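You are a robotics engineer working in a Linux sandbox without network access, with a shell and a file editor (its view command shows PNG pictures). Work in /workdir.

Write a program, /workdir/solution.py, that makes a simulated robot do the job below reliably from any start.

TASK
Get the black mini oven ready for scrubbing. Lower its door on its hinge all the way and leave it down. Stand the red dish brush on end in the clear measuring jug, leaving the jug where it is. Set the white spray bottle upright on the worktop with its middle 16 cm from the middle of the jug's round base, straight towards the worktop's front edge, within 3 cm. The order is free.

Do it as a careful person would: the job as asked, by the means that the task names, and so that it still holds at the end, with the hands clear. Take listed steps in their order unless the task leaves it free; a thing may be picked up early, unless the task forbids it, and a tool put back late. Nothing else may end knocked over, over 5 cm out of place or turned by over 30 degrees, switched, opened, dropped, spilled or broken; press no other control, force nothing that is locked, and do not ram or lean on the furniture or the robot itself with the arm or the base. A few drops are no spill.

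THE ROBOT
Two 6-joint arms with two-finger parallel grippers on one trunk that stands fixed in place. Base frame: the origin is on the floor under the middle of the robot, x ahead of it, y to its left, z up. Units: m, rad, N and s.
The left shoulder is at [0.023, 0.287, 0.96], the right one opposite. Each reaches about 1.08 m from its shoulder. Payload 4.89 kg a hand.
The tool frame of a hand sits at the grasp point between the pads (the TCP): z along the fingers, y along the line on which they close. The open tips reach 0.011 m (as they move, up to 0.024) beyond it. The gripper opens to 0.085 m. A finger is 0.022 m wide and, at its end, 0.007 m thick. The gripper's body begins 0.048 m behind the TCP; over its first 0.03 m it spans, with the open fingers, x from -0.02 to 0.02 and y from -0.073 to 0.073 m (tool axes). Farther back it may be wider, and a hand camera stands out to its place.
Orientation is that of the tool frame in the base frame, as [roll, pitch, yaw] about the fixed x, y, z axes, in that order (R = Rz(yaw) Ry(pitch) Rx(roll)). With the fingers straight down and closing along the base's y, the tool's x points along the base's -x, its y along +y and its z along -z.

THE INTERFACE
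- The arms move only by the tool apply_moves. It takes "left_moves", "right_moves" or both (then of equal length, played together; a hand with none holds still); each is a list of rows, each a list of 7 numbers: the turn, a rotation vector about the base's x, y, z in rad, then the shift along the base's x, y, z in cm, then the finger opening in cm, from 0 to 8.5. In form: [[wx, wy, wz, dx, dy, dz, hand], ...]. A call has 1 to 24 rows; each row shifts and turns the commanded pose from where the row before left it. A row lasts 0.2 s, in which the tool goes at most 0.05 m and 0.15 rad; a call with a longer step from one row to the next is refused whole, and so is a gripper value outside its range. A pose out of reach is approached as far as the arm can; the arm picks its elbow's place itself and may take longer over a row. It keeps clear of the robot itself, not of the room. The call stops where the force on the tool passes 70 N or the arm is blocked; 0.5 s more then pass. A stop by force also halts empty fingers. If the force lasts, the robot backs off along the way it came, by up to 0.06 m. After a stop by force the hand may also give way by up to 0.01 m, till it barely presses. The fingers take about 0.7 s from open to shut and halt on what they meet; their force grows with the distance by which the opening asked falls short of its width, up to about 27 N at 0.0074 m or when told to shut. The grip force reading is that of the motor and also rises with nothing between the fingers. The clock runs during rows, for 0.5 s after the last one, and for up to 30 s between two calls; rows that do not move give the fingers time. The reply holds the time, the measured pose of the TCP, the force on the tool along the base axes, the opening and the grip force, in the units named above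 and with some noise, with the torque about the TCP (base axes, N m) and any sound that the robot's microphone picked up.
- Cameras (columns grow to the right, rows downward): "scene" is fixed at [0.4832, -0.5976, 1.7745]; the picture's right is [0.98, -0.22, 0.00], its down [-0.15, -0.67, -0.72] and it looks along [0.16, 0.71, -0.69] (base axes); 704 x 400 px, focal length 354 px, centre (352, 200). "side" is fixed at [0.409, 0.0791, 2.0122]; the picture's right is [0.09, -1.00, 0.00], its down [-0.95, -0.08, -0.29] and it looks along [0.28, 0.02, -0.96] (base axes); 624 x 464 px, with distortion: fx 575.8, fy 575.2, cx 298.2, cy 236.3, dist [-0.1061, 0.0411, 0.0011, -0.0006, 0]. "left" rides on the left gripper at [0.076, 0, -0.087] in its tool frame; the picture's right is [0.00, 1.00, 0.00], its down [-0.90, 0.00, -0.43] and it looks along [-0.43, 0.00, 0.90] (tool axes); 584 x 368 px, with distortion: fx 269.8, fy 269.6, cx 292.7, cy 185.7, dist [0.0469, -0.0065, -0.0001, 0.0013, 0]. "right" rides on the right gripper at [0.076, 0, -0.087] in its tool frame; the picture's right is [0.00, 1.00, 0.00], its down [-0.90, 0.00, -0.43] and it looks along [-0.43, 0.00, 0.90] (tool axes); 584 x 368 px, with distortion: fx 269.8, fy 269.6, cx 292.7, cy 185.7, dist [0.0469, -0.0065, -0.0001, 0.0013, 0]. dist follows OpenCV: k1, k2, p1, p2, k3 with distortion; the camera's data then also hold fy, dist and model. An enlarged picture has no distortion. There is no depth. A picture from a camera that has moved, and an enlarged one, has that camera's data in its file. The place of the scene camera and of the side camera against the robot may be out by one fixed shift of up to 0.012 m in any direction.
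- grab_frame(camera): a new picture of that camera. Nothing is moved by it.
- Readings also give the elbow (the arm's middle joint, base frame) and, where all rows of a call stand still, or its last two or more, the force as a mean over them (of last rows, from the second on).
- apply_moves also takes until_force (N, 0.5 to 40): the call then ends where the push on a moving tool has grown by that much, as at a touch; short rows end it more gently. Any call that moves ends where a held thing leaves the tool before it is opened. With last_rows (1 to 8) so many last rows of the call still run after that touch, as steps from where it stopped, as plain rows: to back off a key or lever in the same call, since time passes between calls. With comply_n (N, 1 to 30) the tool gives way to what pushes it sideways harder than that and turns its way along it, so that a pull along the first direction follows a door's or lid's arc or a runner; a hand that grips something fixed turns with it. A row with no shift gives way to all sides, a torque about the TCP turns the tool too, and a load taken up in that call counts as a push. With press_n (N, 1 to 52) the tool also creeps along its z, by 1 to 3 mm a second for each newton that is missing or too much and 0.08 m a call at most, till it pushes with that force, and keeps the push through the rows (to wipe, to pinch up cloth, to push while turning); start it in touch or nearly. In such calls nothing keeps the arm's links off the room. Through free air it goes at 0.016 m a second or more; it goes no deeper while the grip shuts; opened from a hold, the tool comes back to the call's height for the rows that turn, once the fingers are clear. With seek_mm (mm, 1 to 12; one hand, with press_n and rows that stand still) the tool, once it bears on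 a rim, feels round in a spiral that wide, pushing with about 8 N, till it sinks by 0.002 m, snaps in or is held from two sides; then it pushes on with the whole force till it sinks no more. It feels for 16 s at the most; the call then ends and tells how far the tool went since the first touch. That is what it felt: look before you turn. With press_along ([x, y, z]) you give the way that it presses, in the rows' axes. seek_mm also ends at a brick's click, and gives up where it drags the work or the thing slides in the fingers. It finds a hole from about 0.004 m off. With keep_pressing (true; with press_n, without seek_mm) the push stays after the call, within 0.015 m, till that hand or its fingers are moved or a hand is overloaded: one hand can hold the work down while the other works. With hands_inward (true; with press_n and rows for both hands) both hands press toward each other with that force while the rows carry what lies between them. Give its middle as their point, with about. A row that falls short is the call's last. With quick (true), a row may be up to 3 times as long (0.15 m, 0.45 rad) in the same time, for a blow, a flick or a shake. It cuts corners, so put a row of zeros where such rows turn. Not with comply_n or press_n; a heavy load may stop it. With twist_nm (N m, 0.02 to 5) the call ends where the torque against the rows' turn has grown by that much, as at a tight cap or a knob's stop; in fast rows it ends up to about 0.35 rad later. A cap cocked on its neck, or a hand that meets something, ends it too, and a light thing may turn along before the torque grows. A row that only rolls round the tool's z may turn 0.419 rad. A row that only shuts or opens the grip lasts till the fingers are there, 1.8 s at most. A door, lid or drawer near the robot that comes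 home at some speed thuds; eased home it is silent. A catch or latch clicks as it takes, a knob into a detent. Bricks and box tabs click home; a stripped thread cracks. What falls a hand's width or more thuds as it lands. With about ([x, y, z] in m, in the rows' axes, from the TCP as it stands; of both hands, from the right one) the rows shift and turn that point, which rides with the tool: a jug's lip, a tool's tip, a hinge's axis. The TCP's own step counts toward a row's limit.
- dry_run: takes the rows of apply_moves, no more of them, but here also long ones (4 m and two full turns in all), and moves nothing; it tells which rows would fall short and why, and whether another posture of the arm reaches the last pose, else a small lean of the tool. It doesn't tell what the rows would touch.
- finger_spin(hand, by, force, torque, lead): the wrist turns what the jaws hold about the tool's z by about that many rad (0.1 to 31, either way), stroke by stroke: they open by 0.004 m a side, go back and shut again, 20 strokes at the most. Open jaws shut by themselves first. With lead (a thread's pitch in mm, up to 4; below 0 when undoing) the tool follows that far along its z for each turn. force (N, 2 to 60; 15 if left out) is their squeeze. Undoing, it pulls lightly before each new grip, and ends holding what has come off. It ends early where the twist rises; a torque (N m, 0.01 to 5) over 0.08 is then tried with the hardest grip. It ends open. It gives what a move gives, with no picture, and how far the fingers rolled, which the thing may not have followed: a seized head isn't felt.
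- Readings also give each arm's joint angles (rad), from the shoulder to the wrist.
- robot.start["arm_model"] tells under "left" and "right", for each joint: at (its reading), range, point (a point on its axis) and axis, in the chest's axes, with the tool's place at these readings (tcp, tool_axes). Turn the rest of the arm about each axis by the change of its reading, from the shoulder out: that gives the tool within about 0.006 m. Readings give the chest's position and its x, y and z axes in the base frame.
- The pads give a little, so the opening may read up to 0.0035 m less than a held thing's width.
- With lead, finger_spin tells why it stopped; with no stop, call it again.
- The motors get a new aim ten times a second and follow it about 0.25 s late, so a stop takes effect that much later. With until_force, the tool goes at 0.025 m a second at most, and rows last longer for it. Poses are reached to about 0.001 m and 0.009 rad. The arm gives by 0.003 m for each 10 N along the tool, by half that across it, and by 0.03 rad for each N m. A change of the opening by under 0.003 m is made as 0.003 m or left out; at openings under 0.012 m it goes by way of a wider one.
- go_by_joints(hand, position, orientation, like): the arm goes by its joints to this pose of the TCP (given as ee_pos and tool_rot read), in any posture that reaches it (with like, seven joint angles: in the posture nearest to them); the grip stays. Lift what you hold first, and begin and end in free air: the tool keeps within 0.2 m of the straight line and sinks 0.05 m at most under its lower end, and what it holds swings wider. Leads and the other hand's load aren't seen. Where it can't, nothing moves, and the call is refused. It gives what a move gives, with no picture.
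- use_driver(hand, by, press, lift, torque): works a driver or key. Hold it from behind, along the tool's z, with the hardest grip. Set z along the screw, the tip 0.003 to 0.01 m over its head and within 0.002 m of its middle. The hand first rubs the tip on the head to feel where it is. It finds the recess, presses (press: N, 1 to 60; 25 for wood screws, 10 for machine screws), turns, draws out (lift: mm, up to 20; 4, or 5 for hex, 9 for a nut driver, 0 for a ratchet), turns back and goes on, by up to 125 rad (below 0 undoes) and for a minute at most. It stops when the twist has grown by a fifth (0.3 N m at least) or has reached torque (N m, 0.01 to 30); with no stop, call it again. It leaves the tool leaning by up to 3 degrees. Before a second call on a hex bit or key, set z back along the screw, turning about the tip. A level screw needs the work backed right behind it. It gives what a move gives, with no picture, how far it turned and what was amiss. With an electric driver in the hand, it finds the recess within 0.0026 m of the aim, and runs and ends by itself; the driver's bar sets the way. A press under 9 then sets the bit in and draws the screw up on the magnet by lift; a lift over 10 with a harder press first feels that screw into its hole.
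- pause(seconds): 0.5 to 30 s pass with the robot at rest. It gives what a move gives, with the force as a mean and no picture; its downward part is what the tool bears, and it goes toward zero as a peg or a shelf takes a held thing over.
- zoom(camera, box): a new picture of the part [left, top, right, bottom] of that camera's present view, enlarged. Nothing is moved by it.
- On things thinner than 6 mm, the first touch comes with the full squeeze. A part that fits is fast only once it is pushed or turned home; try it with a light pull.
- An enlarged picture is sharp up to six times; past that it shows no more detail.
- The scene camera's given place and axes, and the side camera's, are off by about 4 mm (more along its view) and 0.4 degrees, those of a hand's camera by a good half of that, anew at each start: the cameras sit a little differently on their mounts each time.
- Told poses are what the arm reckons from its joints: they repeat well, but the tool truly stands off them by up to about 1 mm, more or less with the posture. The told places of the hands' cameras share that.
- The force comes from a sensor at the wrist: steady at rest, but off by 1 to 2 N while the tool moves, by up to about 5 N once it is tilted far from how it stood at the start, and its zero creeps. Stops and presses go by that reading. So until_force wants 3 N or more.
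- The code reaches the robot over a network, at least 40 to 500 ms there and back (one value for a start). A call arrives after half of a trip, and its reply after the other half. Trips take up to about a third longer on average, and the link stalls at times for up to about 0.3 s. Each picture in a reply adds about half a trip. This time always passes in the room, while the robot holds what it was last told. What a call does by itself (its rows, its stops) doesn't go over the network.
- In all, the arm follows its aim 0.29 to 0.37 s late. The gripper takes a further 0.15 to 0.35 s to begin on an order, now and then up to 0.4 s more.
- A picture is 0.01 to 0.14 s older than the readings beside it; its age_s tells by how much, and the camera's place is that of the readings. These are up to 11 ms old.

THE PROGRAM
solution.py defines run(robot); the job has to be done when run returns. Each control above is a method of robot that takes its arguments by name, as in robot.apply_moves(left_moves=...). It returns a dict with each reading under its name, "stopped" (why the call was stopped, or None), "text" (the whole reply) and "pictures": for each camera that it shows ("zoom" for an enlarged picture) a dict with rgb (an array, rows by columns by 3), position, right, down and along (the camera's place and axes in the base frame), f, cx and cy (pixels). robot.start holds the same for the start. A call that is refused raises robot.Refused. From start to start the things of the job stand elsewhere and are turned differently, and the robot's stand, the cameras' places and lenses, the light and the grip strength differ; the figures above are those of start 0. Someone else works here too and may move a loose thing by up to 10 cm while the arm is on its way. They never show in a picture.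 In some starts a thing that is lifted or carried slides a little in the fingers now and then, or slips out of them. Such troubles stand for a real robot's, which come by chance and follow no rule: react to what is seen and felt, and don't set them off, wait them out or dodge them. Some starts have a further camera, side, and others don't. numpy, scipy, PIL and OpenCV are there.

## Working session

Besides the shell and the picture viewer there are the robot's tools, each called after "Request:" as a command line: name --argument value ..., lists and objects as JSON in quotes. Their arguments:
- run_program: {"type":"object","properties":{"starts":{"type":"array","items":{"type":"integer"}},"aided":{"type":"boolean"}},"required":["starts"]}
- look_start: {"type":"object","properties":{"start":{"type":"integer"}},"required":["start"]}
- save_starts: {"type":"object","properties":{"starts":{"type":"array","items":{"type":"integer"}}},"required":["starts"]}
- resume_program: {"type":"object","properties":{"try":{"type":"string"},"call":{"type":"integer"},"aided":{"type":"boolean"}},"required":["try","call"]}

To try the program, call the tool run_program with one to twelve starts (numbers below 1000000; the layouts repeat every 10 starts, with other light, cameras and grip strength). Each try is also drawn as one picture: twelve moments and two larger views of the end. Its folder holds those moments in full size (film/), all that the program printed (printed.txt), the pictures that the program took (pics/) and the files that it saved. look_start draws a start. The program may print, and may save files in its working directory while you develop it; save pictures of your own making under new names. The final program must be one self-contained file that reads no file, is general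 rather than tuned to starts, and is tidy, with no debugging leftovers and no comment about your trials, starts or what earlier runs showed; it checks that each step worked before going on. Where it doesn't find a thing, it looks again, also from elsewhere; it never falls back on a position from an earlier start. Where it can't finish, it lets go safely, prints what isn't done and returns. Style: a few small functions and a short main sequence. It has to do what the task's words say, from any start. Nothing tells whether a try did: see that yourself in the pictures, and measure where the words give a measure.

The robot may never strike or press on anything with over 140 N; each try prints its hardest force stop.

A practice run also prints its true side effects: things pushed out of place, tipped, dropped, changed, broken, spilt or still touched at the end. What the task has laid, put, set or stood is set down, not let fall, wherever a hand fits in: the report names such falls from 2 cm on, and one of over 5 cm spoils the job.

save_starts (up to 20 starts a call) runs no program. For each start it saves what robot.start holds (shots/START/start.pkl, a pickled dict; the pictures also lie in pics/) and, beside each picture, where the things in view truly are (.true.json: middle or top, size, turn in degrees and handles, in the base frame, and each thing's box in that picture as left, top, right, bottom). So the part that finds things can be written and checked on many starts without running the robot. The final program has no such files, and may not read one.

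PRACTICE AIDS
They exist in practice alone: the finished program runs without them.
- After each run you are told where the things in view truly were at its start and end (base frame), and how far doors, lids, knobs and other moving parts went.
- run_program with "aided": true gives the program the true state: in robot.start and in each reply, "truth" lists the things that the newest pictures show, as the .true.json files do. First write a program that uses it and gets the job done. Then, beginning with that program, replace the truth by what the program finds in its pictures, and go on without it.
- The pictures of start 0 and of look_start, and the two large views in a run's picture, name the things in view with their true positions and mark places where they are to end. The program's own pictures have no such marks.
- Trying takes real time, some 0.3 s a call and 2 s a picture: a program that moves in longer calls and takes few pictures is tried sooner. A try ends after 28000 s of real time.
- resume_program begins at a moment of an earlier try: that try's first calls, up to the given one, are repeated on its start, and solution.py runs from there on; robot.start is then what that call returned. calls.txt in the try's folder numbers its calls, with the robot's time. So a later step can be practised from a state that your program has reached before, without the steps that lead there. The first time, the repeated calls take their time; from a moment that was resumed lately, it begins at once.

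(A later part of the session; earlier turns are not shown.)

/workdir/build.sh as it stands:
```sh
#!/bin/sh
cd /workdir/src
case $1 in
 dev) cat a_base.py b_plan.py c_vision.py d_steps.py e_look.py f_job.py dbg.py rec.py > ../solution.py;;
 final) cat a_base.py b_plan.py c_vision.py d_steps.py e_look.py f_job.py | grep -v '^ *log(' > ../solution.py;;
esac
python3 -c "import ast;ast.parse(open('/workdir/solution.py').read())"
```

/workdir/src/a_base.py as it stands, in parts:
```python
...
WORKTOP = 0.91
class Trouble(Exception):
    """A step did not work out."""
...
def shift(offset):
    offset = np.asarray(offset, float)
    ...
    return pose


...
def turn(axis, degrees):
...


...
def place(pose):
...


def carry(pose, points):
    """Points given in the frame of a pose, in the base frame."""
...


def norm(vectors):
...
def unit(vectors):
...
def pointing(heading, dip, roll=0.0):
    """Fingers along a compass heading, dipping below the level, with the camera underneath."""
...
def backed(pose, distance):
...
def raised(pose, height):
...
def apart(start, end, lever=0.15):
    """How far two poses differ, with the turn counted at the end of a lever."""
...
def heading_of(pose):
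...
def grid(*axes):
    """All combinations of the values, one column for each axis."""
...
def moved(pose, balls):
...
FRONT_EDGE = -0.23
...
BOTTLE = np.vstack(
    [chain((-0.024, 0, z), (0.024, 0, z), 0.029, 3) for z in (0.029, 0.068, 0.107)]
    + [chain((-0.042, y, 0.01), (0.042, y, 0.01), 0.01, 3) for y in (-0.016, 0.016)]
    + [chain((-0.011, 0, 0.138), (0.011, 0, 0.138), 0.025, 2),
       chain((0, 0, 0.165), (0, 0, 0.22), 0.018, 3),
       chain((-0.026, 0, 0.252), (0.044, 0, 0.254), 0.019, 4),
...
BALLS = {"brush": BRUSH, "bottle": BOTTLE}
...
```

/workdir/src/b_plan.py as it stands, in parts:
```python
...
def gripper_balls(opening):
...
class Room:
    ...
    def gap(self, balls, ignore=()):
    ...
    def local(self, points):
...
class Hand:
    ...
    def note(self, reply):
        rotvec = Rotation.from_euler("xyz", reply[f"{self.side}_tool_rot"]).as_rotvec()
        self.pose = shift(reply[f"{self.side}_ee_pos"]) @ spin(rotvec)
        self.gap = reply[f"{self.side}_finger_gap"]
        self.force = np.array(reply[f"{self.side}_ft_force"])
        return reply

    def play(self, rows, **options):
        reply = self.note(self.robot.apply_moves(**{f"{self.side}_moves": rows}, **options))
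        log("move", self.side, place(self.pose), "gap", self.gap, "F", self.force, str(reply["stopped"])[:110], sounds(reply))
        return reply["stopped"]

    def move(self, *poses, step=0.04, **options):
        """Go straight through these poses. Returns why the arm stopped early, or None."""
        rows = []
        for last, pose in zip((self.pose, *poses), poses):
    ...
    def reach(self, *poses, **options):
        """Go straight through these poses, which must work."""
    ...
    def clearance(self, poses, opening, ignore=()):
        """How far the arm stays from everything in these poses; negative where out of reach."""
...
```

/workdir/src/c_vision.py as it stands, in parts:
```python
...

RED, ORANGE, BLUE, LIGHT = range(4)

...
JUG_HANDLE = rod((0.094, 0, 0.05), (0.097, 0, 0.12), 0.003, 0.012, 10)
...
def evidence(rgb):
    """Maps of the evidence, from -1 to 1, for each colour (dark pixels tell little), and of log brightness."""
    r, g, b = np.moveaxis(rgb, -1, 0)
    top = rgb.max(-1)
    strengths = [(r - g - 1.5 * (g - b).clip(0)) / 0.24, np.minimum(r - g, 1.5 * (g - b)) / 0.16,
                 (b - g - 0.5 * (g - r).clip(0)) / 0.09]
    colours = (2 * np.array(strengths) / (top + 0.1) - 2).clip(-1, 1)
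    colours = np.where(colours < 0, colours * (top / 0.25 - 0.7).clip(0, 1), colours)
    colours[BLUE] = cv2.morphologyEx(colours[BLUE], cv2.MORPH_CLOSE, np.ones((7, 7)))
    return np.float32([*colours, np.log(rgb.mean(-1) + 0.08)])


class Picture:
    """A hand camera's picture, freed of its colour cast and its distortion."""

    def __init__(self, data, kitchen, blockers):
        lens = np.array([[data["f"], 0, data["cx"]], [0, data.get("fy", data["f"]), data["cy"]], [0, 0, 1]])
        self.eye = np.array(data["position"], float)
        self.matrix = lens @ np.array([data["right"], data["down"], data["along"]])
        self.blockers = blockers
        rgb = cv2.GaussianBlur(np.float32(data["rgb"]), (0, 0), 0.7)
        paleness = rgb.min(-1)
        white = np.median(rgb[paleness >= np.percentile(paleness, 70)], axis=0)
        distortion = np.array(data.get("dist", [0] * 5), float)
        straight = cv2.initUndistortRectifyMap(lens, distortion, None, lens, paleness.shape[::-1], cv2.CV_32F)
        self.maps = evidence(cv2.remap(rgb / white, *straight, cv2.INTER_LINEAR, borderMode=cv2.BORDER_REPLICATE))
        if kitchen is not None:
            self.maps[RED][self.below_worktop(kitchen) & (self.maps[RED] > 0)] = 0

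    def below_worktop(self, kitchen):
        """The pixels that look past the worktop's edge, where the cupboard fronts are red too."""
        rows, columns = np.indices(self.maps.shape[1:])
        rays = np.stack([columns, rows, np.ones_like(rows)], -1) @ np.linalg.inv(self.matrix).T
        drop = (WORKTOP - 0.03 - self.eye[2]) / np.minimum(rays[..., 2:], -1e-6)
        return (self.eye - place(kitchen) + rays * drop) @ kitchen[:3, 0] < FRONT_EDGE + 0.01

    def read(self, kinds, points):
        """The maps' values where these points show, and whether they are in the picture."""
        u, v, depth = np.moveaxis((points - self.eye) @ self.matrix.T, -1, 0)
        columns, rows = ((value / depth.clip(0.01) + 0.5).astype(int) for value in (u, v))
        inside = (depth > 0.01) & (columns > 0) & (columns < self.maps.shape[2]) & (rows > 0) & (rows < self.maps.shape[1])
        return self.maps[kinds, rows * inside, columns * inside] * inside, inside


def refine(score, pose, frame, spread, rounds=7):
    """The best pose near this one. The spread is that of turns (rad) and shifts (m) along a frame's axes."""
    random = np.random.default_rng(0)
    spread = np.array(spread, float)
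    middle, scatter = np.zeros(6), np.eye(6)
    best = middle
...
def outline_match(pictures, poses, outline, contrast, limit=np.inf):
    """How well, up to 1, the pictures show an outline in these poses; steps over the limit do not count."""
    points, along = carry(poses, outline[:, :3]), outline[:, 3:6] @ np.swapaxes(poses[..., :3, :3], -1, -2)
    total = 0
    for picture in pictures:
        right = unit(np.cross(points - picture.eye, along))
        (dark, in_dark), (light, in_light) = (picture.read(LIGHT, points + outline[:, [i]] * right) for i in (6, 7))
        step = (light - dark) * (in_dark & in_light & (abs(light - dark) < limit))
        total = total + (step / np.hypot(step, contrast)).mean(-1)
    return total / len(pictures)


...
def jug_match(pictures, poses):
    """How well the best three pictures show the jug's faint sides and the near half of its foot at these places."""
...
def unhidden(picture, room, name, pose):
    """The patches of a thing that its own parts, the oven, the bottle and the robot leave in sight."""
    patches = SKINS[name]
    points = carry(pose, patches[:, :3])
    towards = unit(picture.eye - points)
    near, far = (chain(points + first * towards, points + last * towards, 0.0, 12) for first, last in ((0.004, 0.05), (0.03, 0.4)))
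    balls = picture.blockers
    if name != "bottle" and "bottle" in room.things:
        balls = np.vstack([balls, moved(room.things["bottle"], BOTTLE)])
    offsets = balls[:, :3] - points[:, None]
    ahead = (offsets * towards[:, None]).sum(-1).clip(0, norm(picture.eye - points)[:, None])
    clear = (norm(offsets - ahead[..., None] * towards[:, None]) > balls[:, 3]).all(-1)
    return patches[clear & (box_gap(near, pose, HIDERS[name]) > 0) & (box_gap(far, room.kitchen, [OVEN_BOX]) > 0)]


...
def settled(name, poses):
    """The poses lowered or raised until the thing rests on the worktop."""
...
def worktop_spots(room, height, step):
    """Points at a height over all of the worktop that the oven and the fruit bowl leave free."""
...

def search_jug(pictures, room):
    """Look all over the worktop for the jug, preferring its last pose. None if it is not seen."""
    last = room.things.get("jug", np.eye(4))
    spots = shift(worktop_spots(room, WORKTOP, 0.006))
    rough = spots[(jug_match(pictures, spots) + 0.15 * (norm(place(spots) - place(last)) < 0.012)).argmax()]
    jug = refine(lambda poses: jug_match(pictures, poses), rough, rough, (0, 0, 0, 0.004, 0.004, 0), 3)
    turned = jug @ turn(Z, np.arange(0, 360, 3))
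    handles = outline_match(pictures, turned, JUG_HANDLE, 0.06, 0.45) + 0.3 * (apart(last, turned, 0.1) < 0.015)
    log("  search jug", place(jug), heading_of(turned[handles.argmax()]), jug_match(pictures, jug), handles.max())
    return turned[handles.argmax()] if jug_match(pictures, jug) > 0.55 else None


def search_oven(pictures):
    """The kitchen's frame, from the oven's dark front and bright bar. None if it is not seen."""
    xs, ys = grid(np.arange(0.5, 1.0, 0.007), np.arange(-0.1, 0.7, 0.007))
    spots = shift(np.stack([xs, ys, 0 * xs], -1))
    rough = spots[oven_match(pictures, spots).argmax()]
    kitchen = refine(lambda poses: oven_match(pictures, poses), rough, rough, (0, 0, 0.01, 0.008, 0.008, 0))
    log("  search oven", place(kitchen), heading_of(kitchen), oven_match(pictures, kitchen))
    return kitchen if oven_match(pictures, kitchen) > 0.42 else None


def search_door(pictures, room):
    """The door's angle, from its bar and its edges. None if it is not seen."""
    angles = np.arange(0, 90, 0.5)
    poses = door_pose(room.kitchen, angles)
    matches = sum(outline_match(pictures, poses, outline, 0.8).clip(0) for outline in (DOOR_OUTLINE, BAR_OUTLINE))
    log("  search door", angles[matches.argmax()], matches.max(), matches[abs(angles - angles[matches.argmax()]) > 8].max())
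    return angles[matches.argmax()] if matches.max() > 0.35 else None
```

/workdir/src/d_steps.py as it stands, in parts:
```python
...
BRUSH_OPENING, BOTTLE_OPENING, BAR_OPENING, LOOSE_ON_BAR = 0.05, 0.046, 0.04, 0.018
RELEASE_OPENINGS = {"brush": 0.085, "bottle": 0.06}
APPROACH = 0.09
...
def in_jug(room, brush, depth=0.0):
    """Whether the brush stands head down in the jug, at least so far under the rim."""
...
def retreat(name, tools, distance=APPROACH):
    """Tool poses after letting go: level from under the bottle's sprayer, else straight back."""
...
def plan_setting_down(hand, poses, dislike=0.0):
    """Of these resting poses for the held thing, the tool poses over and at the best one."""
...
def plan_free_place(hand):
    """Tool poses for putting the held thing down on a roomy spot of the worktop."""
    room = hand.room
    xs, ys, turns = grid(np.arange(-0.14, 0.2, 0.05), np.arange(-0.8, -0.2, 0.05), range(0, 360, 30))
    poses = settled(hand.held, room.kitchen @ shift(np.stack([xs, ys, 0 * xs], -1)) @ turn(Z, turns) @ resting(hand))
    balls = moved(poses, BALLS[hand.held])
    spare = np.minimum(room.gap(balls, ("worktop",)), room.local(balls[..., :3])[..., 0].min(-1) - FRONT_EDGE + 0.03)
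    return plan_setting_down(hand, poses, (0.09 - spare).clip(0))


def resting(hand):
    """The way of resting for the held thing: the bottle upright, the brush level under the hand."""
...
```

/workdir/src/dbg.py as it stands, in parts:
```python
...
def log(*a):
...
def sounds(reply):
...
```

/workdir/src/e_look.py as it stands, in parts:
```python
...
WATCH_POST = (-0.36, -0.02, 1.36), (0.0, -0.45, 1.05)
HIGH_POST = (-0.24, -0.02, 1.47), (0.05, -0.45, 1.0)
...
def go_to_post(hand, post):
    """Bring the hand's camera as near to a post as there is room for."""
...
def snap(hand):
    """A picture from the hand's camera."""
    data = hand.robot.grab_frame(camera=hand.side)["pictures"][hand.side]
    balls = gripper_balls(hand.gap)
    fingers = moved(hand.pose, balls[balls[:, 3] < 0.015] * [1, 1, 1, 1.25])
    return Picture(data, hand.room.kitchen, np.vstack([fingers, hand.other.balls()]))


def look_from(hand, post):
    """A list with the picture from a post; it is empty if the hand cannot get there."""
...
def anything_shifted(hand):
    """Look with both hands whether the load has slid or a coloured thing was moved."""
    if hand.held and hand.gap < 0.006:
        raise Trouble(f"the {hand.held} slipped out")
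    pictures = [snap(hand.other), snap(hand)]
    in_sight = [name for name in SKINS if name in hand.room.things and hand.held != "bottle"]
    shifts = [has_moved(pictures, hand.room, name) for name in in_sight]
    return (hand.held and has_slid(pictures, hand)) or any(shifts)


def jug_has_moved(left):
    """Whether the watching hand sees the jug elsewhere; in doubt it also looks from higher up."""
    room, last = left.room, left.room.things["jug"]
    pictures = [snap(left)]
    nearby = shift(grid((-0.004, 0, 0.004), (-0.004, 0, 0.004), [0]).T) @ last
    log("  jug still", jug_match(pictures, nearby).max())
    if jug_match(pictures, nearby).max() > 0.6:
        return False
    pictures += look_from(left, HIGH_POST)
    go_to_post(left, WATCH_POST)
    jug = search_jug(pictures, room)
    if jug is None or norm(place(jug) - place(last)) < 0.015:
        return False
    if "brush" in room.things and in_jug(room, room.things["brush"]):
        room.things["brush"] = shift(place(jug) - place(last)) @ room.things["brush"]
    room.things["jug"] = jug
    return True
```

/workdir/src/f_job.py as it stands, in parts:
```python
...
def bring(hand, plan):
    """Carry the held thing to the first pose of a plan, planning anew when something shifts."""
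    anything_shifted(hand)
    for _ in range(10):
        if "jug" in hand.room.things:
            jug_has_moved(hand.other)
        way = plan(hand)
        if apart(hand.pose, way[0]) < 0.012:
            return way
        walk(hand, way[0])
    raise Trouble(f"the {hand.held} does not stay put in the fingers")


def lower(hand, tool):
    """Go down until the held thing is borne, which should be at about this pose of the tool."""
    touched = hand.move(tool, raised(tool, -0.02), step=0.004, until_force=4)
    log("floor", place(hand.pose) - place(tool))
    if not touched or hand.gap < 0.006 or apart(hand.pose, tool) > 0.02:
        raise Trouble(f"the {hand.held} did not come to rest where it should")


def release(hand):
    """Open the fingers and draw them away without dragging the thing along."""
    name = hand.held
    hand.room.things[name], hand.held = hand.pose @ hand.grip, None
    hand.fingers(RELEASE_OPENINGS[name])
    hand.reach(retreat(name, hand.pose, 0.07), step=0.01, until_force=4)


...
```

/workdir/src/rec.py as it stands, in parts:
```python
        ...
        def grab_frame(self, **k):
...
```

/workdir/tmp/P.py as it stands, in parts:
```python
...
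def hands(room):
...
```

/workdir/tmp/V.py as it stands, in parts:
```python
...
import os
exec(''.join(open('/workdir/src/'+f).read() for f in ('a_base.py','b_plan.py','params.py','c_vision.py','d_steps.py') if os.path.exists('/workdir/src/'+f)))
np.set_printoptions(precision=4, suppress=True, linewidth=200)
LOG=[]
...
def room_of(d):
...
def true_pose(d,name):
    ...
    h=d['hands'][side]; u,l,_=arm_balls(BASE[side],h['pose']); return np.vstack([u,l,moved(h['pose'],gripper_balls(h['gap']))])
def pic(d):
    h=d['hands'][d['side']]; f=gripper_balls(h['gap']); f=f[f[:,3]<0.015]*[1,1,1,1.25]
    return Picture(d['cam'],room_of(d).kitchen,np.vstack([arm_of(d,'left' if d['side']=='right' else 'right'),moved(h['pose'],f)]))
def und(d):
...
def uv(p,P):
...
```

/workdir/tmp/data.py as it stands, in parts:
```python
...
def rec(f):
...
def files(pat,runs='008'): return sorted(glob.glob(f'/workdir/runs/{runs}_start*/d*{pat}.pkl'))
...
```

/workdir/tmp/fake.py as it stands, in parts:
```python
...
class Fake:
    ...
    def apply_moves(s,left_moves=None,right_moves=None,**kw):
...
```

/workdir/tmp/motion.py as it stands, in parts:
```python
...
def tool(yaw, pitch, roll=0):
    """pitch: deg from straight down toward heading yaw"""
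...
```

```bash
cd /workdir && cp -r src old/src_ctx4 && python3 - <<'EOF'
import re
def sub(f, a, b, n=1):
    s=open(f).read(); assert s.count(a)>=1, (f,a); open(f,'w').write(s.replace(a,b) if n==0 else s.replace(a,b,n))
V='src/c_vision.py'
sub(V,'RED, ORANGE, BLUE, LIGHT = range(4)','RED, ORANGE, BLUE, LIGHT, RANGE = range(5)')
sub(V,'''    return np.float32([*colours, np.log(rgb.mean(-1) + 0.08)])
''','''    return [*colours, np.log(rgb.mean(-1) + 0.08)]
''')
s=open(V).read()
a=s.index('class Picture:'); b=s.index('    def read(self')
s=s[:a]+'''class Picture:
    """A hand camera's picture, freed of its colour cast and its distortion, and what is known to block its view."""

    def __init__(self, data, kitchen, arms, bottle):
        lens = np.array([[data["f"], 0, data["cx"]], [0, data.get("fy", data["f"]), data["cy"]], [0, 0, 1]])
        self.eye = np.array(data["position"], float)
        self.matrix = lens @ np.array([data["right"], data["down"], data["along"]])
        self.arms = arms
        rgb = cv2.GaussianBlur(np.float32(data["rgb"]), (0, 0), 0.7)
        paleness = rgb.min(-1)
        white = np.median(rgb[paleness >= np.percentile(paleness, 70)], axis=0)
        distortion = np.array(data.get("dist", [0] * 5), float)
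        straight = cv2.initUndistortRectifyMap(lens, distortion, None, lens, paleness.shape[::-1], cv2.CV_32F)
        rgb = cv2.remap(rgb / white, *straight, cv2.INTER_LINEAR, borderMode=cv2.BORDER_REPLICATE)
        rows, columns = np.indices(paleness.shape)
        rays = unit(np.stack([columns, rows, np.ones_like(rows)], -1) @ np.linalg.inv(self.matrix).T)
        self.maps = np.float32([*evidence(rgb), self.ranges(rays, np.vstack([arms, bottle]))])
        if kitchen is not None:
            self.maps[RED][self.below_worktop(rays, kitchen) & (self.maps[RED] > 0)] = 0

    def ranges(self, rays, balls):
        """How far each pixel sees before it comes close to one of these balls."""
        offsets, radii = balls[:, :3] - self.eye, balls[:, 3] + 0.006
        along = rays[2::4, 2::4] @ offsets.T
        hit = along > np.sqrt((norm(offsets) ** 2 - radii ** 2).clip(0))
        coarse = np.where(hit, along - radii - 0.03, 10).min(-1)
        return cv2.resize(coarse, rays.shape[1::-1], interpolation=cv2.INTER_NEAREST)

    def below_worktop(self, rays, kitchen):
        """The pixels that look past the worktop's edge, where the cupboard fronts are red too."""
        drop = (WORKTOP - 0.03 - self.eye[2]) / np.minimum(rays[..., 2:], -1e-6)
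        return (self.eye - place(kitchen) + rays * drop) @ kitchen[:3, 0] < FRONT_EDGE + 0.01

    def shows(self, points):
        return self.read(RANGE, points)[0] > norm(points - self.eye)

'''+s[b:]
open(V,'w').write(s)
sub(V,'step = (light - dark) * (in_dark & in_light & (abs(light - dark) < limit))','step = (light - dark) * (in_dark & in_light & (abs(light - dark) < limit) & picture.shows(points))')
sub(V,'balls = picture.blockers','balls = picture.arms')

B='src/b_plan.py'
sub(B,'''        self.force = np.array(reply[f"{self.side}_ft_force"])
        return reply

    def play(self, rows, **options):
        reply = self.note(self.robot.apply_moves(**{f"{self.side}_moves": rows}, **options))
        log("move", self.side, place(self.pose), "gap", self.gap, "F", self.force, str(reply["stopped"])[:110], sounds(reply))
''','''        return reply

    def call(self, control, **arguments):
        """Use one of the robot's controls and note the readings of both hands."""
        return self.other.note(self.note(control(**arguments)))

    def play(self, rows, **options):
        reply = self.call(self.robot.apply_moves, **{f"{self.side}_moves": rows}, **options)
        log("move", self.side, place(self.pose), "gap", self.gap, "F", reply[self.side + "_ft_force"], str(reply["stopped"])[:110], sounds(reply))
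''')

E='src/e_look.py'
sub(E,'''    data = hand.robot.grab_frame(camera=hand.side)["pictures"][hand.side]
    balls = gripper_balls(hand.gap)
    fingers = moved(hand.pose, balls[balls[:, 3] < 0.015] * [1, 1, 1, 1.25])
    return Picture(data, hand.room.kitchen, np.vstack([fingers, hand.other.balls()]))
''','''    data = hand.call(hand.robot.grab_frame, camera=hand.side)["pictures"][hand.side]
    balls = gripper_balls(hand.gap)
    fingers = moved(hand.pose, balls[balls[:, 3] < 0.015] * [1, 1, 1, 1.25])
    poses = {each.held: each.pose @ each.grip for each in (hand, hand.other) if each.held} | hand.room.things
    bottle = moved(poses["bottle"], BOTTLE) if "bottle" in poses else BOTTLE[:0]
    return Picture(data, hand.room.kitchen, np.vstack([fingers, hand.other.balls()]), bottle)
''')
sub(E,'''    if hand.held and hand.gap < 0.006:
        raise Trouble(f"the {hand.held} slipped out")
    pictures = [snap(hand.other), snap(hand)]
''','''    pictures = [snap(hand.other), snap(hand)]
    if hand.held and hand.gap < 0.006:
        raise Trouble(f"the {hand.held} slipped out")
''')
EOF
python3 - <<'EOF'
import pickle,glob
f=sorted(glob.glob('/workdir/runs/017_start57/*'))[:3]; print(f)
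EOF
ls /workdir/runs/017_start57 | grep -v "^d[0-9]"; sed -n 1,12p /workdir/runs/017_start57/calls.txt | cut -c1-250; python3 --version
```

```text
['/workdir/runs/017_start57/calls.txt', '/workdir/runs/017_start57/d001_left_findkitchen.pkl', '/workdir/runs/017_start57/d002_right_findkitchen.pkl']
calls.txt
film
film.png
log.txt
pics
printed.txt
solution.py
1 1.8 s apply_moves
2 3.3 s apply_moves
3 3.4 s grab_frame
4 3.5 s grab_frame
5 5.8 s apply_moves
6 7.5 s apply_moves
7 7.6 s grab_frame
8 8.1 s grab_frame
9 10.3 s apply_moves
10 10.4 s grab_frame
11 12.8 s apply_moves
12 12.9 s grab_frame
Python 3.13.15
```

```bash
cd /workdir && python3 - <<'EOF'
def sub(f, a, b, n=1):
    s=open(f).read(); assert s.count(a)>=1, (f,a); open(f,'w').write(s.replace(a,b) if n==0 else s.replace(a,b,n))
E='src/e_look.py'
sub(E,'''    poses = {each.held: each.pose @ each.grip for each in (hand, hand.other) if each.held} | hand.room.things
''','''    poses = {**hand.room.things, **{each.held: each.pose @ each.grip for each in (hand, hand.other) if each.held}}
''')
s=open(E).read()
a=s.index('def jug_has_moved')
s=s[:a]+'''def jug_stays(pictures, jug):
    """Whether a picture shows the jug in its place, or none has a view of that place."""
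    nearby = shift(grid((-0.004, 0, 0.004), (-0.004, 0, 0.004), [0]).T) @ jug
    wall = carry(jug, [(x, y, z) for x, y, z in grid((-0.04, 0, 0.04), (-0.05, 0.05), (0, 0.05, 0.1)).T])
    seen = [picture.shows(wall).mean() for picture in pictures]
    log("  jug still", seen, [jug_match([picture], nearby).max() for picture in pictures])
    return max(seen) < 0.5 or any(jug_match([picture], nearby).max() > 0.6 * share > 0.3
                                  for picture, share in zip(pictures, seen))


def watch_jug(left):
    """Note a new pose for the jug if the watching hand misses it in its place, also from higher up."""
    room, last = left.room, left.room.things["jug"]
    pictures = [snap(left)]
    if jug_stays(pictures, last):
        return
    pictures += look_from(left, HIGH_POST)
    go_to_post(left, WATCH_POST)
    jug = None if jug_stays(pictures, last) else search_jug(pictures, room)
    if jug is not None and norm(place(jug) - place(last)) < 0.13:
        if "brush" in room.things and in_jug(room, room.things["brush"]):
            room.things["brush"] = shift(place(jug) - place(last)) @ room.things["brush"]
        room.things["jug"] = jug
'''
open(E,'w').write(s)
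F='src/f_job.py'
sub(F,'jug_has_moved(hand.other)','watch_jug(hand.other)')
sub(F,'''    """Go down until the held thing is borne, which should be at about this pose of the tool."""
    touched = hand.move(tool, raised(tool, -0.02), step=0.004, until_force=4)
    log("floor", place(hand.pose) - place(tool))
    if not touched or hand.gap < 0.006 or apart(hand.pose, tool) > 0.02:
''','''    """Go down to about this pose of the tool: until the bottle is felt to stand, or the light brush is just down."""
    heavy = hand.held == "bottle"
    touched = hand.move(tool, raised(tool, -0.02 if heavy else -0.004), step=0.004, until_force=4)
    log("floor", place(hand.pose) - place(tool))
    if (heavy and not touched) or hand.gap < 0.006 or apart(hand.pose, tool) > 0.02:
''')
sub(F,'''    hand.fingers(RELEASE_OPENINGS[name])
    hand.reach(retreat(name, hand.pose, 0.07), step=0.01, until_force=4)
''','''    if name == "brush":
        hand.fingers(BRUSH_OPENING)
        hand.reach(raised(hand.pose, 0.012), step=0.01)
    hand.fingers(RELEASE_OPENINGS[name])
    hand.reach(retreat(name, hand.pose, 0.07), step=0.01, until_force=4)
''')
D='src/d_steps.py'
sub(D,'''    """Tool poses for putting the held thing down on a roomy spot of the worktop."""
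    room = hand.room
    xs, ys, turns = grid(np.arange(-0.14, 0.2, 0.05), np.arange(-0.8, -0.2, 0.05), range(0, 360, 30))
    poses = settled(hand.held, room.kitchen @ shift(np.stack([xs, ys, 0 * xs], -1)) @ turn(Z, turns) @ resting(hand))
    balls = moved(poses, BALLS[hand.held])
    spare = np.minimum(room.gap(balls, ("worktop",)), room.local(balls[..., :3])[..., 0].min(-1) - FRONT_EDGE + 0.03)
    return plan_setting_down(hand, poses, (0.09 - spare).clip(0))
''','''    """Tool poses for putting the held thing down on a roomy spot of the worktop, where it is easy to take again."""
    room = hand.room
    xs, ys, turns = grid(np.arange(-0.14, 0.2, 0.05), np.arange(-0.8, -0.2, 0.05), range(0, 360, 30))
    spots = room.kitchen @ shift(np.stack([xs, ys, 0 * xs], -1)) @ turn(Z, turns)
    poses = settled(hand.held, spots @ resting(hand))
    balls = moved(poses, BALLS[hand.held])
    spare = np.minimum(room.gap(balls, ("worktop",)), room.local(balls[..., :3])[..., 0].min(-1) - FRONT_EDGE + 0.03)
    if hand.held == "brush":
        again = spots @ shift([-0.045, 0, WORKTOP + 0.025]) @ pointing(180, 100)
        way = np.stack([again, backed(again, APPROACH)], 1)
        spare = np.minimum(spare, 3 * hand.clearance(way, BRUSH_OPENING, ("worktop",)).min(-1))
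    return plan_setting_down(hand, poses, (0.09 - spare).clip(0))
''')
EOF
sed -i 's/moved(h\[.pose.\],f)\]))/moved(h["pose"],f)]),bottle_of(d))/' tmp/V.py
python3 - <<'EOF'
s=open('/workdir/tmp/V.py').read()
s=s.replace("def pic(d):","def bottle_of(d):\n    P={**d.get('things',{}),**{h['held']:h['pose']@h['grip'] for h in d['hands'].values() if h.get('held')}}\n    return moved(P['bottle'],BOTTLE) if 'bottle' in P else BOTTLE[:0]\ndef pic(d):")
s=s.replace("'c_vision.py','d_steps.py')","'c_vision.py','d_steps.py','e_look.py')")
open('/workdir/tmp/V.py','w').write(s)
EOF
cat > tmp/j1.py <<'EOF'
from V import *
import time
fs=files('jughasmoved','01[4-7]')
print(len(fs))
rows=[]
for f in fs:
    d=rec(f)
    if 'things' not in d or 'jug' not in d['things']: continue
    p=pic(d); LOG.clear()
    j=true_pose(d,'jug'); 
    r=jug_stays([p],shift([-0.003,0.001,0])@j)
    # as if it had been elsewhere before
    alt=[jug_stays([p],shift([dx,dy,0])@j) for dx,dy in ((0.04,0),(-0.04,0),(0,0.04),(0,-0.04),(0.07,-0.07),(-0.07,0.07))]
    rows.append((d['name'],r,d['hands']['right']['held'],LOG[0].replace('np.float64','').replace('np.float32',''),sum(alt)))
for r in rows:
    if not r[1]: print(r)
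print(len(rows), 'false alarms', sum(not r[1] for r in rows), 'missed moves', np.bincount([r[4] for r in rows]))
EOF
cd tmp && time python3 j1.py
```

```text
198
('33/d022_left_jughasmoved', False, 'brush', '  jug still [(0.5)] [(0.18505591)]', np.int64(4))
('33/d070_left_jughasmoved', False, 'bottle', '  jug still [(0.5)] [(0.4212404)]', np.int64(3))
('59/d023_left_jughasmoved', False, 'brush', '  jug still [(0.5)] [(0.5309353)]', np.int64(3))
198 false alarms 3 missed moves [101   8   6  12  25   4  42]
real	0m12.955s
user	0m12.145s
sys	0m1.065s
```

```bash
cd /workdir && python3 - <<'EOF'
def sub(f, a, b, n=1):
    s=open(f).read(); assert s.count(a)>=1, (f,a); open(f,'w').write(s.replace(a,b) if n==0 else s.replace(a,b,n))
E='src/e_look.py'
sub(E,'''    seen = [picture.shows(wall).mean() for picture in pictures]
    log("  jug still", seen, [jug_match([picture], nearby).max() for picture in pictures])
    return max(seen) < 0.5 or any(jug_match([picture], nearby).max() > 0.6 * share > 0.3
                                  for picture, share in zip(pictures, seen))
''','''    shares = [picture.shows(wall).mean() for picture in pictures]
    matches = [jug_match([picture], nearby).max() / share for picture, share in zip(pictures, shares) if share > 0.55]
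    log("  jug still", np.array(shares), np.array(matches))
    return not matches or max(matches) > 0.6
''')
EOF
cat >> tmp/j1.py <<'EOF'
import collections
c=collections.Counter()
for f in fs:
    d=rec(f)
    if 'things' not in d or 'jug' not in d['things']: continue
    p=pic(d); LOG.clear(); j=true_pose(d,'jug'); jug_stays([p],j)
    h=d['hands']['right']; over=norm(place(h['pose'])[:2]-place(j)[:2])<0.06; atgoal=norm(place(h['pose'])[:2]-place(j)[:2]+[0.16,0])<0.04
    c[(h['held'],'over' if over else 'goal' if atgoal else 'else','[]' in LOG[0])]+=1
print(sorted(c.items(),key=str))
EOF
cd tmp && time python3 j1.py
```

```text
198
198 false alarms 0 missed moves [98  6  9  9  7 16 53]
[(('bottle', 'else', False), 30), (('bottle', 'else', True), 44), (('bottle', 'goal', False), 21), (('brush', 'else', False), 38), (('brush', 'else', True), 40), (('brush', 'goal', False), 2), (('brush', 'over', False), 23)]
real	0m22.693s
user	0m21.922s
sys	0m1.615s
```

```bash
cd /workdir && cat > tmp/j2.py <<'EOF'
from V import *
import sys
def groups(runs,tag):
    for dr in sorted(glob.glob(f'/workdir/runs/{runs}_start*')):
        fs=sorted(glob.glob(dr+'/d*.pkl')); g=[]
        for f in fs+['']:
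            if f.endswith(tag+'.pkl'): g.append(f)
            elif g: yield g; g=[]
if sys.argv[1]=='jug':
  for g in groups('01[5-7]','survey'):
    ds=[rec(f) for f in g[:3]]; d=ds[-1]
    if len(ds)<3: continue
    room=room_of(d); room.kitchen=d.get('kitchen',room.kitchen); LOG.clear()
    P=[pic(x) for x in ds]; j=search_jug(P,room); t=true_pose(d,'jug')
    print(d['name'][:8], None if j is None else np.round(place(j)-place(t),3)[:2], LOG[0].split(']')[1])
else:
  for f in files('lookatdoor','01[5-7]'):
    d=rec(f); room=room_of(d); room.kitchen=d.get('kitchen',room.kitchen); LOG.clear(); search_door([pic(d)],room); print(d['name'][:8],d['truth']['mini oven door']['now'],LOG[0])
  for g in groups('01[5-7]','findkitchen'):
    ds=[rec(f) for f in g]; LOG.clear(); k=search_oven([pic(x) for x in ds[:2]]);  k=search_oven([pic(x) for x in ds]); print(ds[0]['name'][:3],np.round(place(k)-place(room_of(ds[-1]).kitchen),3)[:2],[l.split(']')[1] for l in LOG])
EOF
cd tmp && (python3 j2.py jug > j2a.txt & python3 j2.py door > j2b.txt; wait); awk '{printf "%s | ", $0; if (NR%2==0) print ""}' j2a.txt; echo; awk '{printf "%s | ", $0; if (NR%2==0) print ""}' j2b.txt | sed 's/  search door//g'
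```

```text
32/d006_ [-0.  0.]  -87.0 0.891 0.493 | 32/d023_ [ 0.    -0.001]  -87.0 0.887 0.507 | 
32/d057_ [ 0.001 -0.   ]  -63.0 0.886 0.511 | 32/d090_ [ 0.001 -0.   ]  -87.0 0.658 0.474 | 
32/d095_ [ 0.001 -0.001]  -87.0 0.7 0.485 | 34/d006_ [-0.003  0.003]  -84.0 0.898 0.572 | 
34/d037_ [-0.003  0.003]  -81.0 0.898 0.553 | 34/d056_ [-0.005  0.002]  -78.0 0.902 0.505 | 
34/d077_ [-0.002  0.002]  -81.0 0.899 0.5 | 34/d107_ [-0.004  0.003]  -3.0 0.903 0.591 | 
34/d138_ [-0.002  0.003]  -3.0 0.597 0.497 | 34/d143_ [-0.001  0.001]  0.0 0.609 0.404 | 
37/d006_ [-0.004 -0.   ]  -84.0 0.891 0.474 | 37/d036_ [-0.001 -0.   ]  -3.0 0.894 0.527 | 
37/d069_ [ 0.001 -0.001]  -3.0 0.585 0.556 | 37/d074_ [-0.001  0.003]  -3.0 0.646 0.445 | 
40/d006_ [ 0.001 -0.004]  -87.0 0.849 0.673 | 40/d037_ [ 0.001 -0.001]  -90.0 0.829 0.571 | 
40/d076_ [ 0.003 -0.002]  -90.0 0.602 0.558 | 40/d096_ [ 0.001 -0.002]  -6.0 0.769 0.56 | 
45/d006_ [-0.004 -0.002]  -9.0 0.758 0.533 | 45/d021_ [-0.003 -0.003]  -87.0 0.748 0.542 | 
45/d053_ [-0.003 -0.001]  -87.0 0.729 0.421 | 45/d086_ [-0.003 -0.002]  -6.0 0.611 0.483 | 
45/d091_ [-0.003 -0.002]  -9.0 0.657 0.448 | 46/d006_ [-0.002  0.001]  -84.0 0.887 0.474 | 
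46/d036_ [-0.001  0.002]  -84.0 0.886 0.368 | 46/d064_ [-0.001  0.001]  -84.0 0.58 0.336 | 
46/d069_ [-0.002  0.003]  -84.0 0.586 0.358 | 40/d006_ [ 0.001 -0.002]  -87.0 0.854 0.72 | 
40/d037_ [ 0.001 -0.002]  -90.0 0.834 0.588 | 40/d070_ [-0.    -0.002]  -6.0 0.609 0.399 | 
40/d075_ [ 0.001 -0.003]  -87.0 0.602 0.336 | 43/d006_ [-0.001 -0.002]  -93.0 0.767 0.5 | 
43/d038_ [-0.002 -0.003]  -90.0 0.745 0.321 | 43/d073_ [-0.001 -0.003]  -93.0 0.743 0.343 | 
45/d006_ [-0.002 -0.002]  -90.0 0.743 0.496 | 45/d040_ [-0.003 -0.001]  -78.0 0.757 0.45 | 
45/d076_ [-0.003 -0.002]  -78.0 0.711 0.44 | 45/d081_ [-0.001 -0.001]  -75.0 0.782 0.395 | 
48/d006_ [-0.003  0.001]  -90.0 0.9 0.533 | 48/d037_ [-0.003  0.001]  -87.0 0.898 0.388 | 
48/d070_ [-0.005  0.001]  -84.0 0.775 0.362 | 48/d075_ [-0.004  0.001]  -75.0 0.763 0.39 | 
43/d006_ [-0.001 -0.003]  -93.0 0.766 0.56 | 43/d038_ [ 0.    -0.005]  -81.0 0.732 0.407 | 
43/d069_ None  -81.0 0.496 0.402 | 43/d074_ None  -87.0 0.485 0.291 | 
50/d006_ [-0.001 -0.006]  -87.0 0.886 0.655 | 50/d037_ [-0.002 -0.003]  -87.0 0.868 0.492 | 
50/d070_ [-0.001 -0.004]  -6.0 0.633 0.36 | 50/d075_ [-0.001 -0.005]  -6.0 0.633 0.378 | 
51/d006_ [-0.001 -0.002]  -90.0 0.878 0.725 | 51/d039_ [-0.001 -0.001]  -90.0 0.878 0.597 | 
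51/d072_ [ 0.    -0.002]  -93.0 0.694 0.426 | 51/d077_ [ 0.    -0.002]  -93.0 0.729 0.413 | 
52/d006_ [-0.001  0.   ]  -87.0 0.867 0.5 | 52/d041_ [-0.002 -0.   ]  -6.0 0.86 0.476 | 
52/d072_ [-0. -0.]  -75.0 0.7 0.435 | 52/d077_ [ 0.001 -0.   ]  -75.0 0.694 0.443 | 
57/d006_ [-0.002  0.001]  -81.0 0.863 0.461 | 57/d027_ [-0.002  0.   ]  108.0 0.835 0.448 | 
57/d051_ [-0.003  0.001]  -81.0 0.878 0.441 | 57/d073_ [-0.001  0.001]  -81.0 0.875 0.438 | 
57/d086_ [-0.003  0.001]  108.0 0.868 0.443 | 57/d113_ [-0.004  0.001]  -81.0 0.862 0.449 | 
57/d136_ [-0.002  0.   ]  108.0 0.855 0.448 | 57/d178_ [-0.001  0.001]  -81.0 0.863 0.433 | 
57/d211_ [-0.003  0.002]  -27.0 0.865 0.469 | 57/d240_ [-0.003  0.002]  -120.0 0.626 0.315 | 
57/d248_ [-0.003  0.001]  165.0 0.63 0.4 | 59/d006_ [-0.004  0.002]  -84.0 0.801 0.416 | 
59/d039_ [-0.004  0.002]  -78.0 0.814 0.376 | 59/d072_ None  -81.0 0.423 0.387 | 
59/d092_ None  -78.0 0.418 0.441 | 59/d112_ None  -78.0 0.438 0.404 | 
59/d132_ None  -75.0 0.457 0.408 | 59/d153_ None  -78.0 0.432 0.371 | 
59/d173_ None  -78.0 0.452 0.39 | 59/d194_ None  -78.0 0.451 0.457 | 
59/d215_ None  -81.0 0.451 0.429 | 59/d236_ None  -78.0 0.446 0.42 | 
59/d257_ None  -81.0 0.456 0.432 | 59/d262_ None  -81.0 0.482 0.396 | 

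32/d091_ -0.0  0.0 0.741 0.34 | 32/d092_ 82.7  84.0 0.93 0.25 | 
34/d139_ -0.0  1.0 0.793 0.316 | 34/d140_ 82.7  85.0 0.777 0.301 | 
37/d070_ -0.0  0.0 0.755 0.301 | 37/d071_ 82.7  85.0 0.88 0.274 | 
40/d092_ -0.0  0.0 0.755 0.3 | 40/d093_ 82.7  83.0 0.794 0.243 | 
45/d087_ -0.0  0.0 0.747 0.333 | 45/d088_ 79.2  79.5 0.762 0.34 | 
46/d065_ -0.0  0.0 0.742 0.324 | 46/d066_ 82.7  83.5 0.96 0.233 | 
40/d071_ -0.0  0.0 0.767 0.295 | 40/d072_ 82.7  84.5 0.708 0.274 | 
43/d069_ -0.0  0.0 0.782 0.338 | 43/d070_ 82.7  83.0 0.991 0.258 | 
45/d077_ -0.0  0.0 0.758 0.339 | 45/d078_ 82.7  83.5 0.91 0.27 | 
48/d071_ -0.0  0.5 0.822 0.322 | 48/d072_ 82.7  84.5 0.955 0.276 | 
43/d070_ -0.0  0.0 0.758 0.321 | 43/d071_ 82.7  82.5 0.985 0.246 | 
50/d071_ -0.0  0.0 0.742 0.295 | 50/d072_ 82.7  83.0 0.818 0.241 | 
51/d073_ -0.0  0.0 0.725 0.302 | 51/d074_ 82.7  85.0 0.915 0.235 | 
52/d073_ -0.0  0.0 0.727 0.327 | 52/d074_ 82.7  84.0 0.945 0.212 | 
57/d244_ -0.0  0.0 0.723 0.347 | 57/d245_ 82.7  86.5 0.887 0.226 | 
59/d258_ -0.0  0.0 0.739 0.313 | 59/d259_ 82.7  85.0 0.924 0.224 | 
32/ [-0.003 -0.003] [' 0.03 0.723', ' -0.082 0.787'] | 34/ [-0.002 -0.001] [' 0.022 0.583', ' 0.069 0.705'] | 
37/ [-0.003 -0.001] [' -0.073 0.584', ' -0.348 0.697'] | 40/ [-0.002 -0.002] [' -0.127 0.702', ' -0.1 0.771'] | 
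45/ [-0.002 -0.001] [' -0.185 0.568', ' -0.454 0.68'] | 46/ [-0.002 -0.002] [' 0.142 0.484', ' 0.044 0.634'] | 
40/ [-0.001 -0.003] [' 0.034 0.7', ' 0.036 0.768'] | 43/ [-0.    -0.003] [' 0.062 0.729', ' 0.036 0.802'] | 
45/ [-0.003 -0.003] [' -0.225 0.572', ' -0.217 0.693'] | 48/ [-0.005 -0.002] [' -0.235 0.611', ' -0.156 0.729'] | 
43/ [-0.001 -0.004] [' 0.215 0.724', ' 0.236 0.798'] | 50/ [ 0.    -0.005] [' 0.06 0.692', ' 0.148 0.769'] | 
51/ [-0.002 -0.005] [' 0.041 0.694', ' 0.067 0.763'] | 52/ [-0.  0.] [' -0.098 0.718', ' -0.174 0.779'] | 
57/ [-0.006  0.   ] [' -0.018 0.59', ' -0.045 0.704'] | 59/ [-0.006 -0.002] [' -0.334 0.762', ' -0.33 0.813'] | 
```

```bash
cd /workdir/tmp && cat > j3.py <<'EOF'
from V import *
def grp(dr,n): return [rec(glob.glob(f'/workdir/runs/{dr}/d{k:03d}*.pkl')[0]) for k in range(n-2,n+1)]
tiles=[]
for dr,n in (('015_start45',6),('017_start57',6),('017_start59',6)):
    ds=grp(dr,n); room=room_of(ds[-1]); P=[pic(x) for x in ds]; j=search_jug(P,room); j=shift(place(j))@turn(Z,-90)
    row=[]
    for d,p in zip(ds,P):
        im=und(d); c=uv(p,place(j)+[0,-0.02,0.07]).astype(int); s=4
        im=cv2.copyMakeBorder(im,100,100,100,100,cv2.BORDER_CONSTANT)
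        crop=im[c[1]+100-45:c[1]+100+45,c[0]+100-52:c[0]+100+52]
        g=crop.astype(float); lo,hi=np.percentile(g,[8,99]); crop=np.uint8(((g-lo)/(hi-lo)*255).clip(0,255))
        crop=cv2.resize(crop,None,fx=s,fy=s,interpolation=cv2.INTER_CUBIC)
        Q=carry(j,JUG_HANDLE[:,:3])
        for u,v in uv(p,Q): cv2.circle(crop,(int((u-c[0]+52.5)*s),int((v-c[1]+45.5)*s)),1,(0,0,255),-1)
        row.append(crop)
    tiles.append(np.hstack(row))
    T=shift(place(j))@turn(Z,np.arange(-180,180,10)); print(np.round(outline_match(P,T,JUG_HANDLE,0.06,0.45)*100).astype(int))
cv2.imwrite('handle.png',np.vstack(tiles))
EOF
python3 j3.py
```

```text
[ 17 -11  -5  -4  12 -15 -20 -11  12  45  26   8  -9 -15 -12  23 -28  49 -11  -2   0  -2  -2  15  25  -5  -9   5  -4   4  -2   0   0   0  22 -26]
[  2  -1  -9  -2  19 -13 -10  -7   8  11  47  -2  20 -10 -17   7   3  -7  16  -9   0   0  -8  -3  12 -21  -1  -1   7  39  12 -21  14   2  13  -7]
[  2  -1  -2 -12  15 -12 -10   1  23  22  33  -2  -7  -5 -10  22 -10  15 -15   3   8 -13  -2  -1  -5  -2  19  20 -15  13 -14   8  -9   8   9  -5]
```

View /workdir/tmp/handle.png

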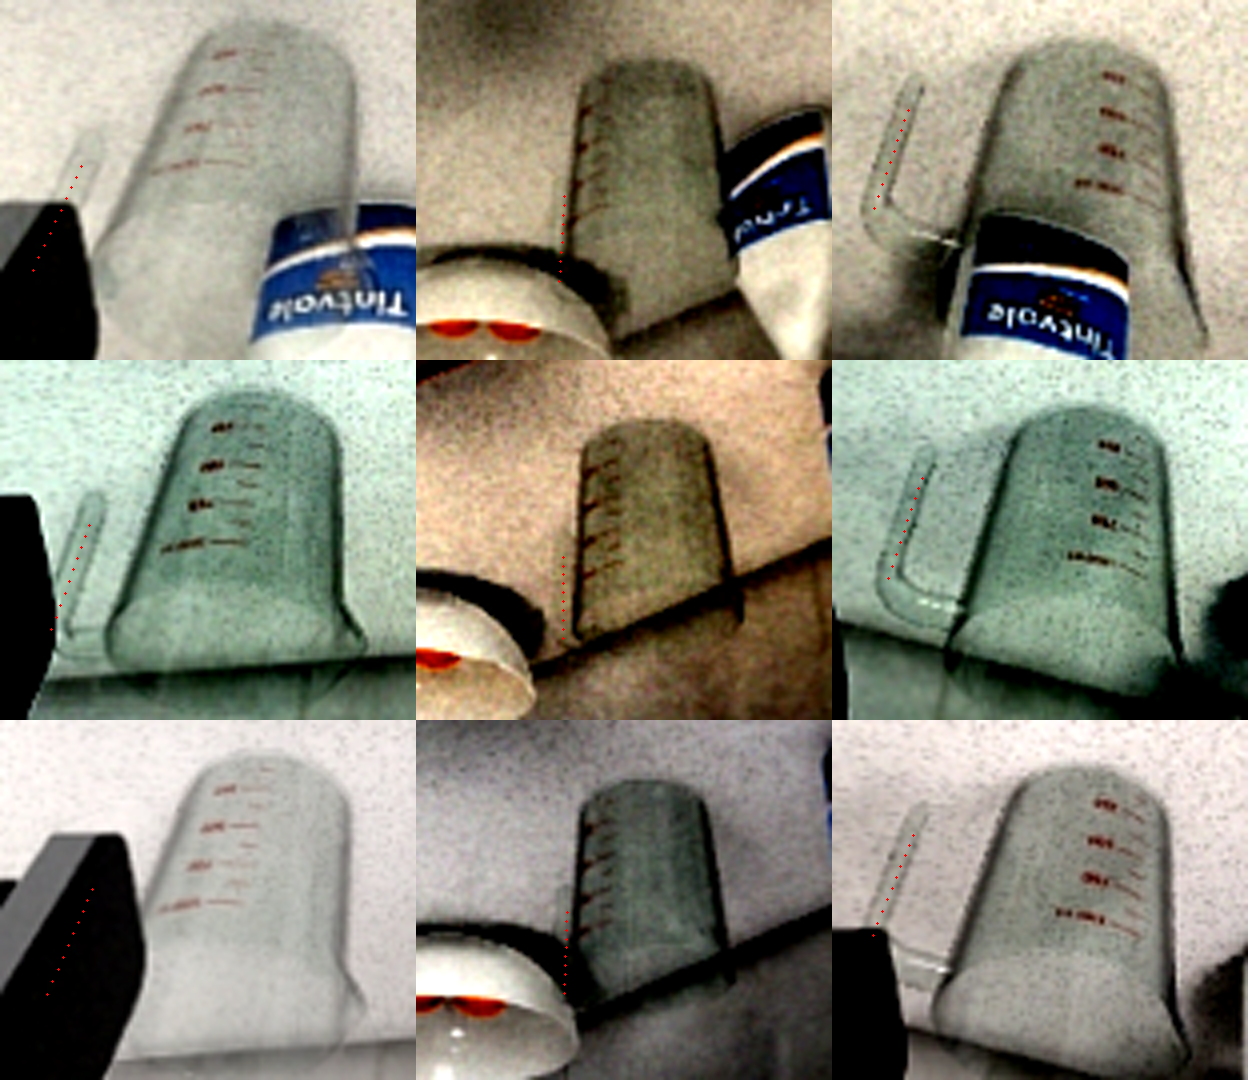

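```bash
cd /workdir && python3 - <<'EOF'
V='src/c_vision.py'
s=open(V).read()
a=s.index('def search_jug'); b=s.index('def search_oven')
s=s[:a]+'''def handle_match(picture, poses):
    """How well a picture shows the jug's handle in these poses; it counts only beside the jug."""
    beside = abs(np.cross(unit((place(poses) - picture.eye) * [1, 1, 0]), poses[:, :3, 0])[:, 2]) > 0.8
    return outline_match([picture], poses, JUG_HANDLE, 0.06, 0.45) * beside


def search_jug(pictures, room):
    """Look all over the worktop for the jug, preferring its last pose. None if it is not seen."""
    last = room.things.get("jug", np.eye(4))

    def score(poses):
        return jug_match(pictures, poses) + 0.2 * (norm(place(poses) - place(last)) < 0.012)

    spots = shift(worktop_spots(room, WORKTOP, 0.006))
    rough = spots[score(spots).argmax()]
    jug = refine(lambda poses: jug_match(pictures, poses), rough, rough, (0, 0, 0, 0.004, 0.004, 0), 3)
    turned = jug @ turn(Z, np.arange(0, 360, 3))
    handles = sum(handle_match(picture, turned) for picture in pictures) + 0.5 * (apart(last, turned, 0.1) < 0.015)
    log("  search jug", place(jug), heading_of(turned[handles.argmax()]), jug_match(pictures, jug), handles.max())
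    return turned[handles.argmax()] if score(jug) > 0.55 else None


'''+s[b:]
open(V,'w').write(s)
EOF
cd tmp && python3 j2.py jug | awk '{printf "%s %s %s| ", substr($1,1,7),$(NF-2),$NF; if (NR%6==0) print ""}'
```

```text
32/d006 -93.0 1.046| 32/d023 -93.0 0.991| 32/d057 -93.0 0.978| 32/d090 -93.0 0.8| 32/d095 -93.0 0.816| 34/d006 -87.0 1.463| 
34/d037 -90.0 1.401| 34/d056 -90.0 1.259| 34/d077 -90.0 1.404| 34/d107 -90.0 1.282| 34/d138 -87.0 0.734| 34/d143 -93.0 0.755| 
37/d006 -93.0 0.845| 37/d036 -87.0 0.749| 37/d069 -93.0 0.725| 37/d074 -90.0 0.705| 40/d006 -90.0 1.506| 40/d037 -90.0 1.395| 
40/d076 -90.0 1.512| 40/d096 -90.0 1.528| 45/d006 -90.0 0.932| 45/d021 -93.0 0.991| 45/d053 -90.0 0.824| 45/d086 -90.0 0.774| 
45/d091 -93.0 0.746| 46/d006 -90.0 0.75| 46/d036 -87.0 0.739| 46/d064 -90.0 0.723| 46/d069 -87.0 0.706| 40/d006 -90.0 1.634| 
40/d037 -90.0 1.421| 40/d070 -87.0 0.776| 40/d075 -90.0 0.682| 43/d006 -93.0 1.086| 43/d038 -93.0 0.853| 43/d073 -96.0 0.856| 
45/d006 -93.0 0.963| 45/d040 -93.0 0.814| 45/d076 -93.0 0.743| 45/d081 -93.0 0.78| 48/d006 -93.0 0.992| 48/d037 -93.0 0.861| 
48/d070 -90.0 0.816| 48/d075 -93.0 0.816| 43/d006 -93.0 1.26| 43/d038 -93.0 0.762| 43/d069 -87.0 0.728| 43/d074 -99.0 0.783| 
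50/d006 -90.0 1.403| 50/d037 -87.0 1.442| 50/d070 -90.0 0.961| 50/d075 -90.0 0.922| 51/d006 -90.0 1.423| 51/d039 -90.0 1.314| 
51/d072 -96.0 0.765| 51/d077 -90.0 0.782| 52/d006 -93.0 0.945| 52/d041 -90.0 0.865| 52/d072 -93.0 0.769| 52/d077 -96.0 0.827| 
57/d006 -93.0 0.747| 57/d027 -93.0 0.767| 57/d051 -90.0 0.724| 57/d073 -93.0 0.727| 57/d086 -90.0 0.76| 57/d113 -90.0 0.788| 
57/d136 -93.0 0.779| 57/d178 -93.0 0.746| 57/d211 -120.0 0.66| 57/d240 -120.0 0.425| 57/d248 -117.0 0.651| 59/d006 84.0 0.693| 
59/d039 -99.0 0.803| 59/d072 -93.0 0.632| 59/d092 -99.0 0.755| 59/d112 -99.0 0.614| 59/d132 -96.0 0.726| 59/d153 -93.0 0.609| 
59/d173 -93.0 0.641| 59/d194 -96.0 0.73| 59/d215 -93.0 0.622| 59/d236 -96.0 0.666| 59/d257 -93.0 0.592| 59/d262 -93.0 0.632| 
```

```bash
cd /workdir && sed -i 's/+ 0.5 \* (apart(last, turned, 0.1) < 0.015)/+ 0.2 * (apart(last, turned, 0.1) < 0.015)/' src/c_vision.py && ./build.sh dev && rm -rf runs/00[1-7]_*
```

```text
(no output)
```

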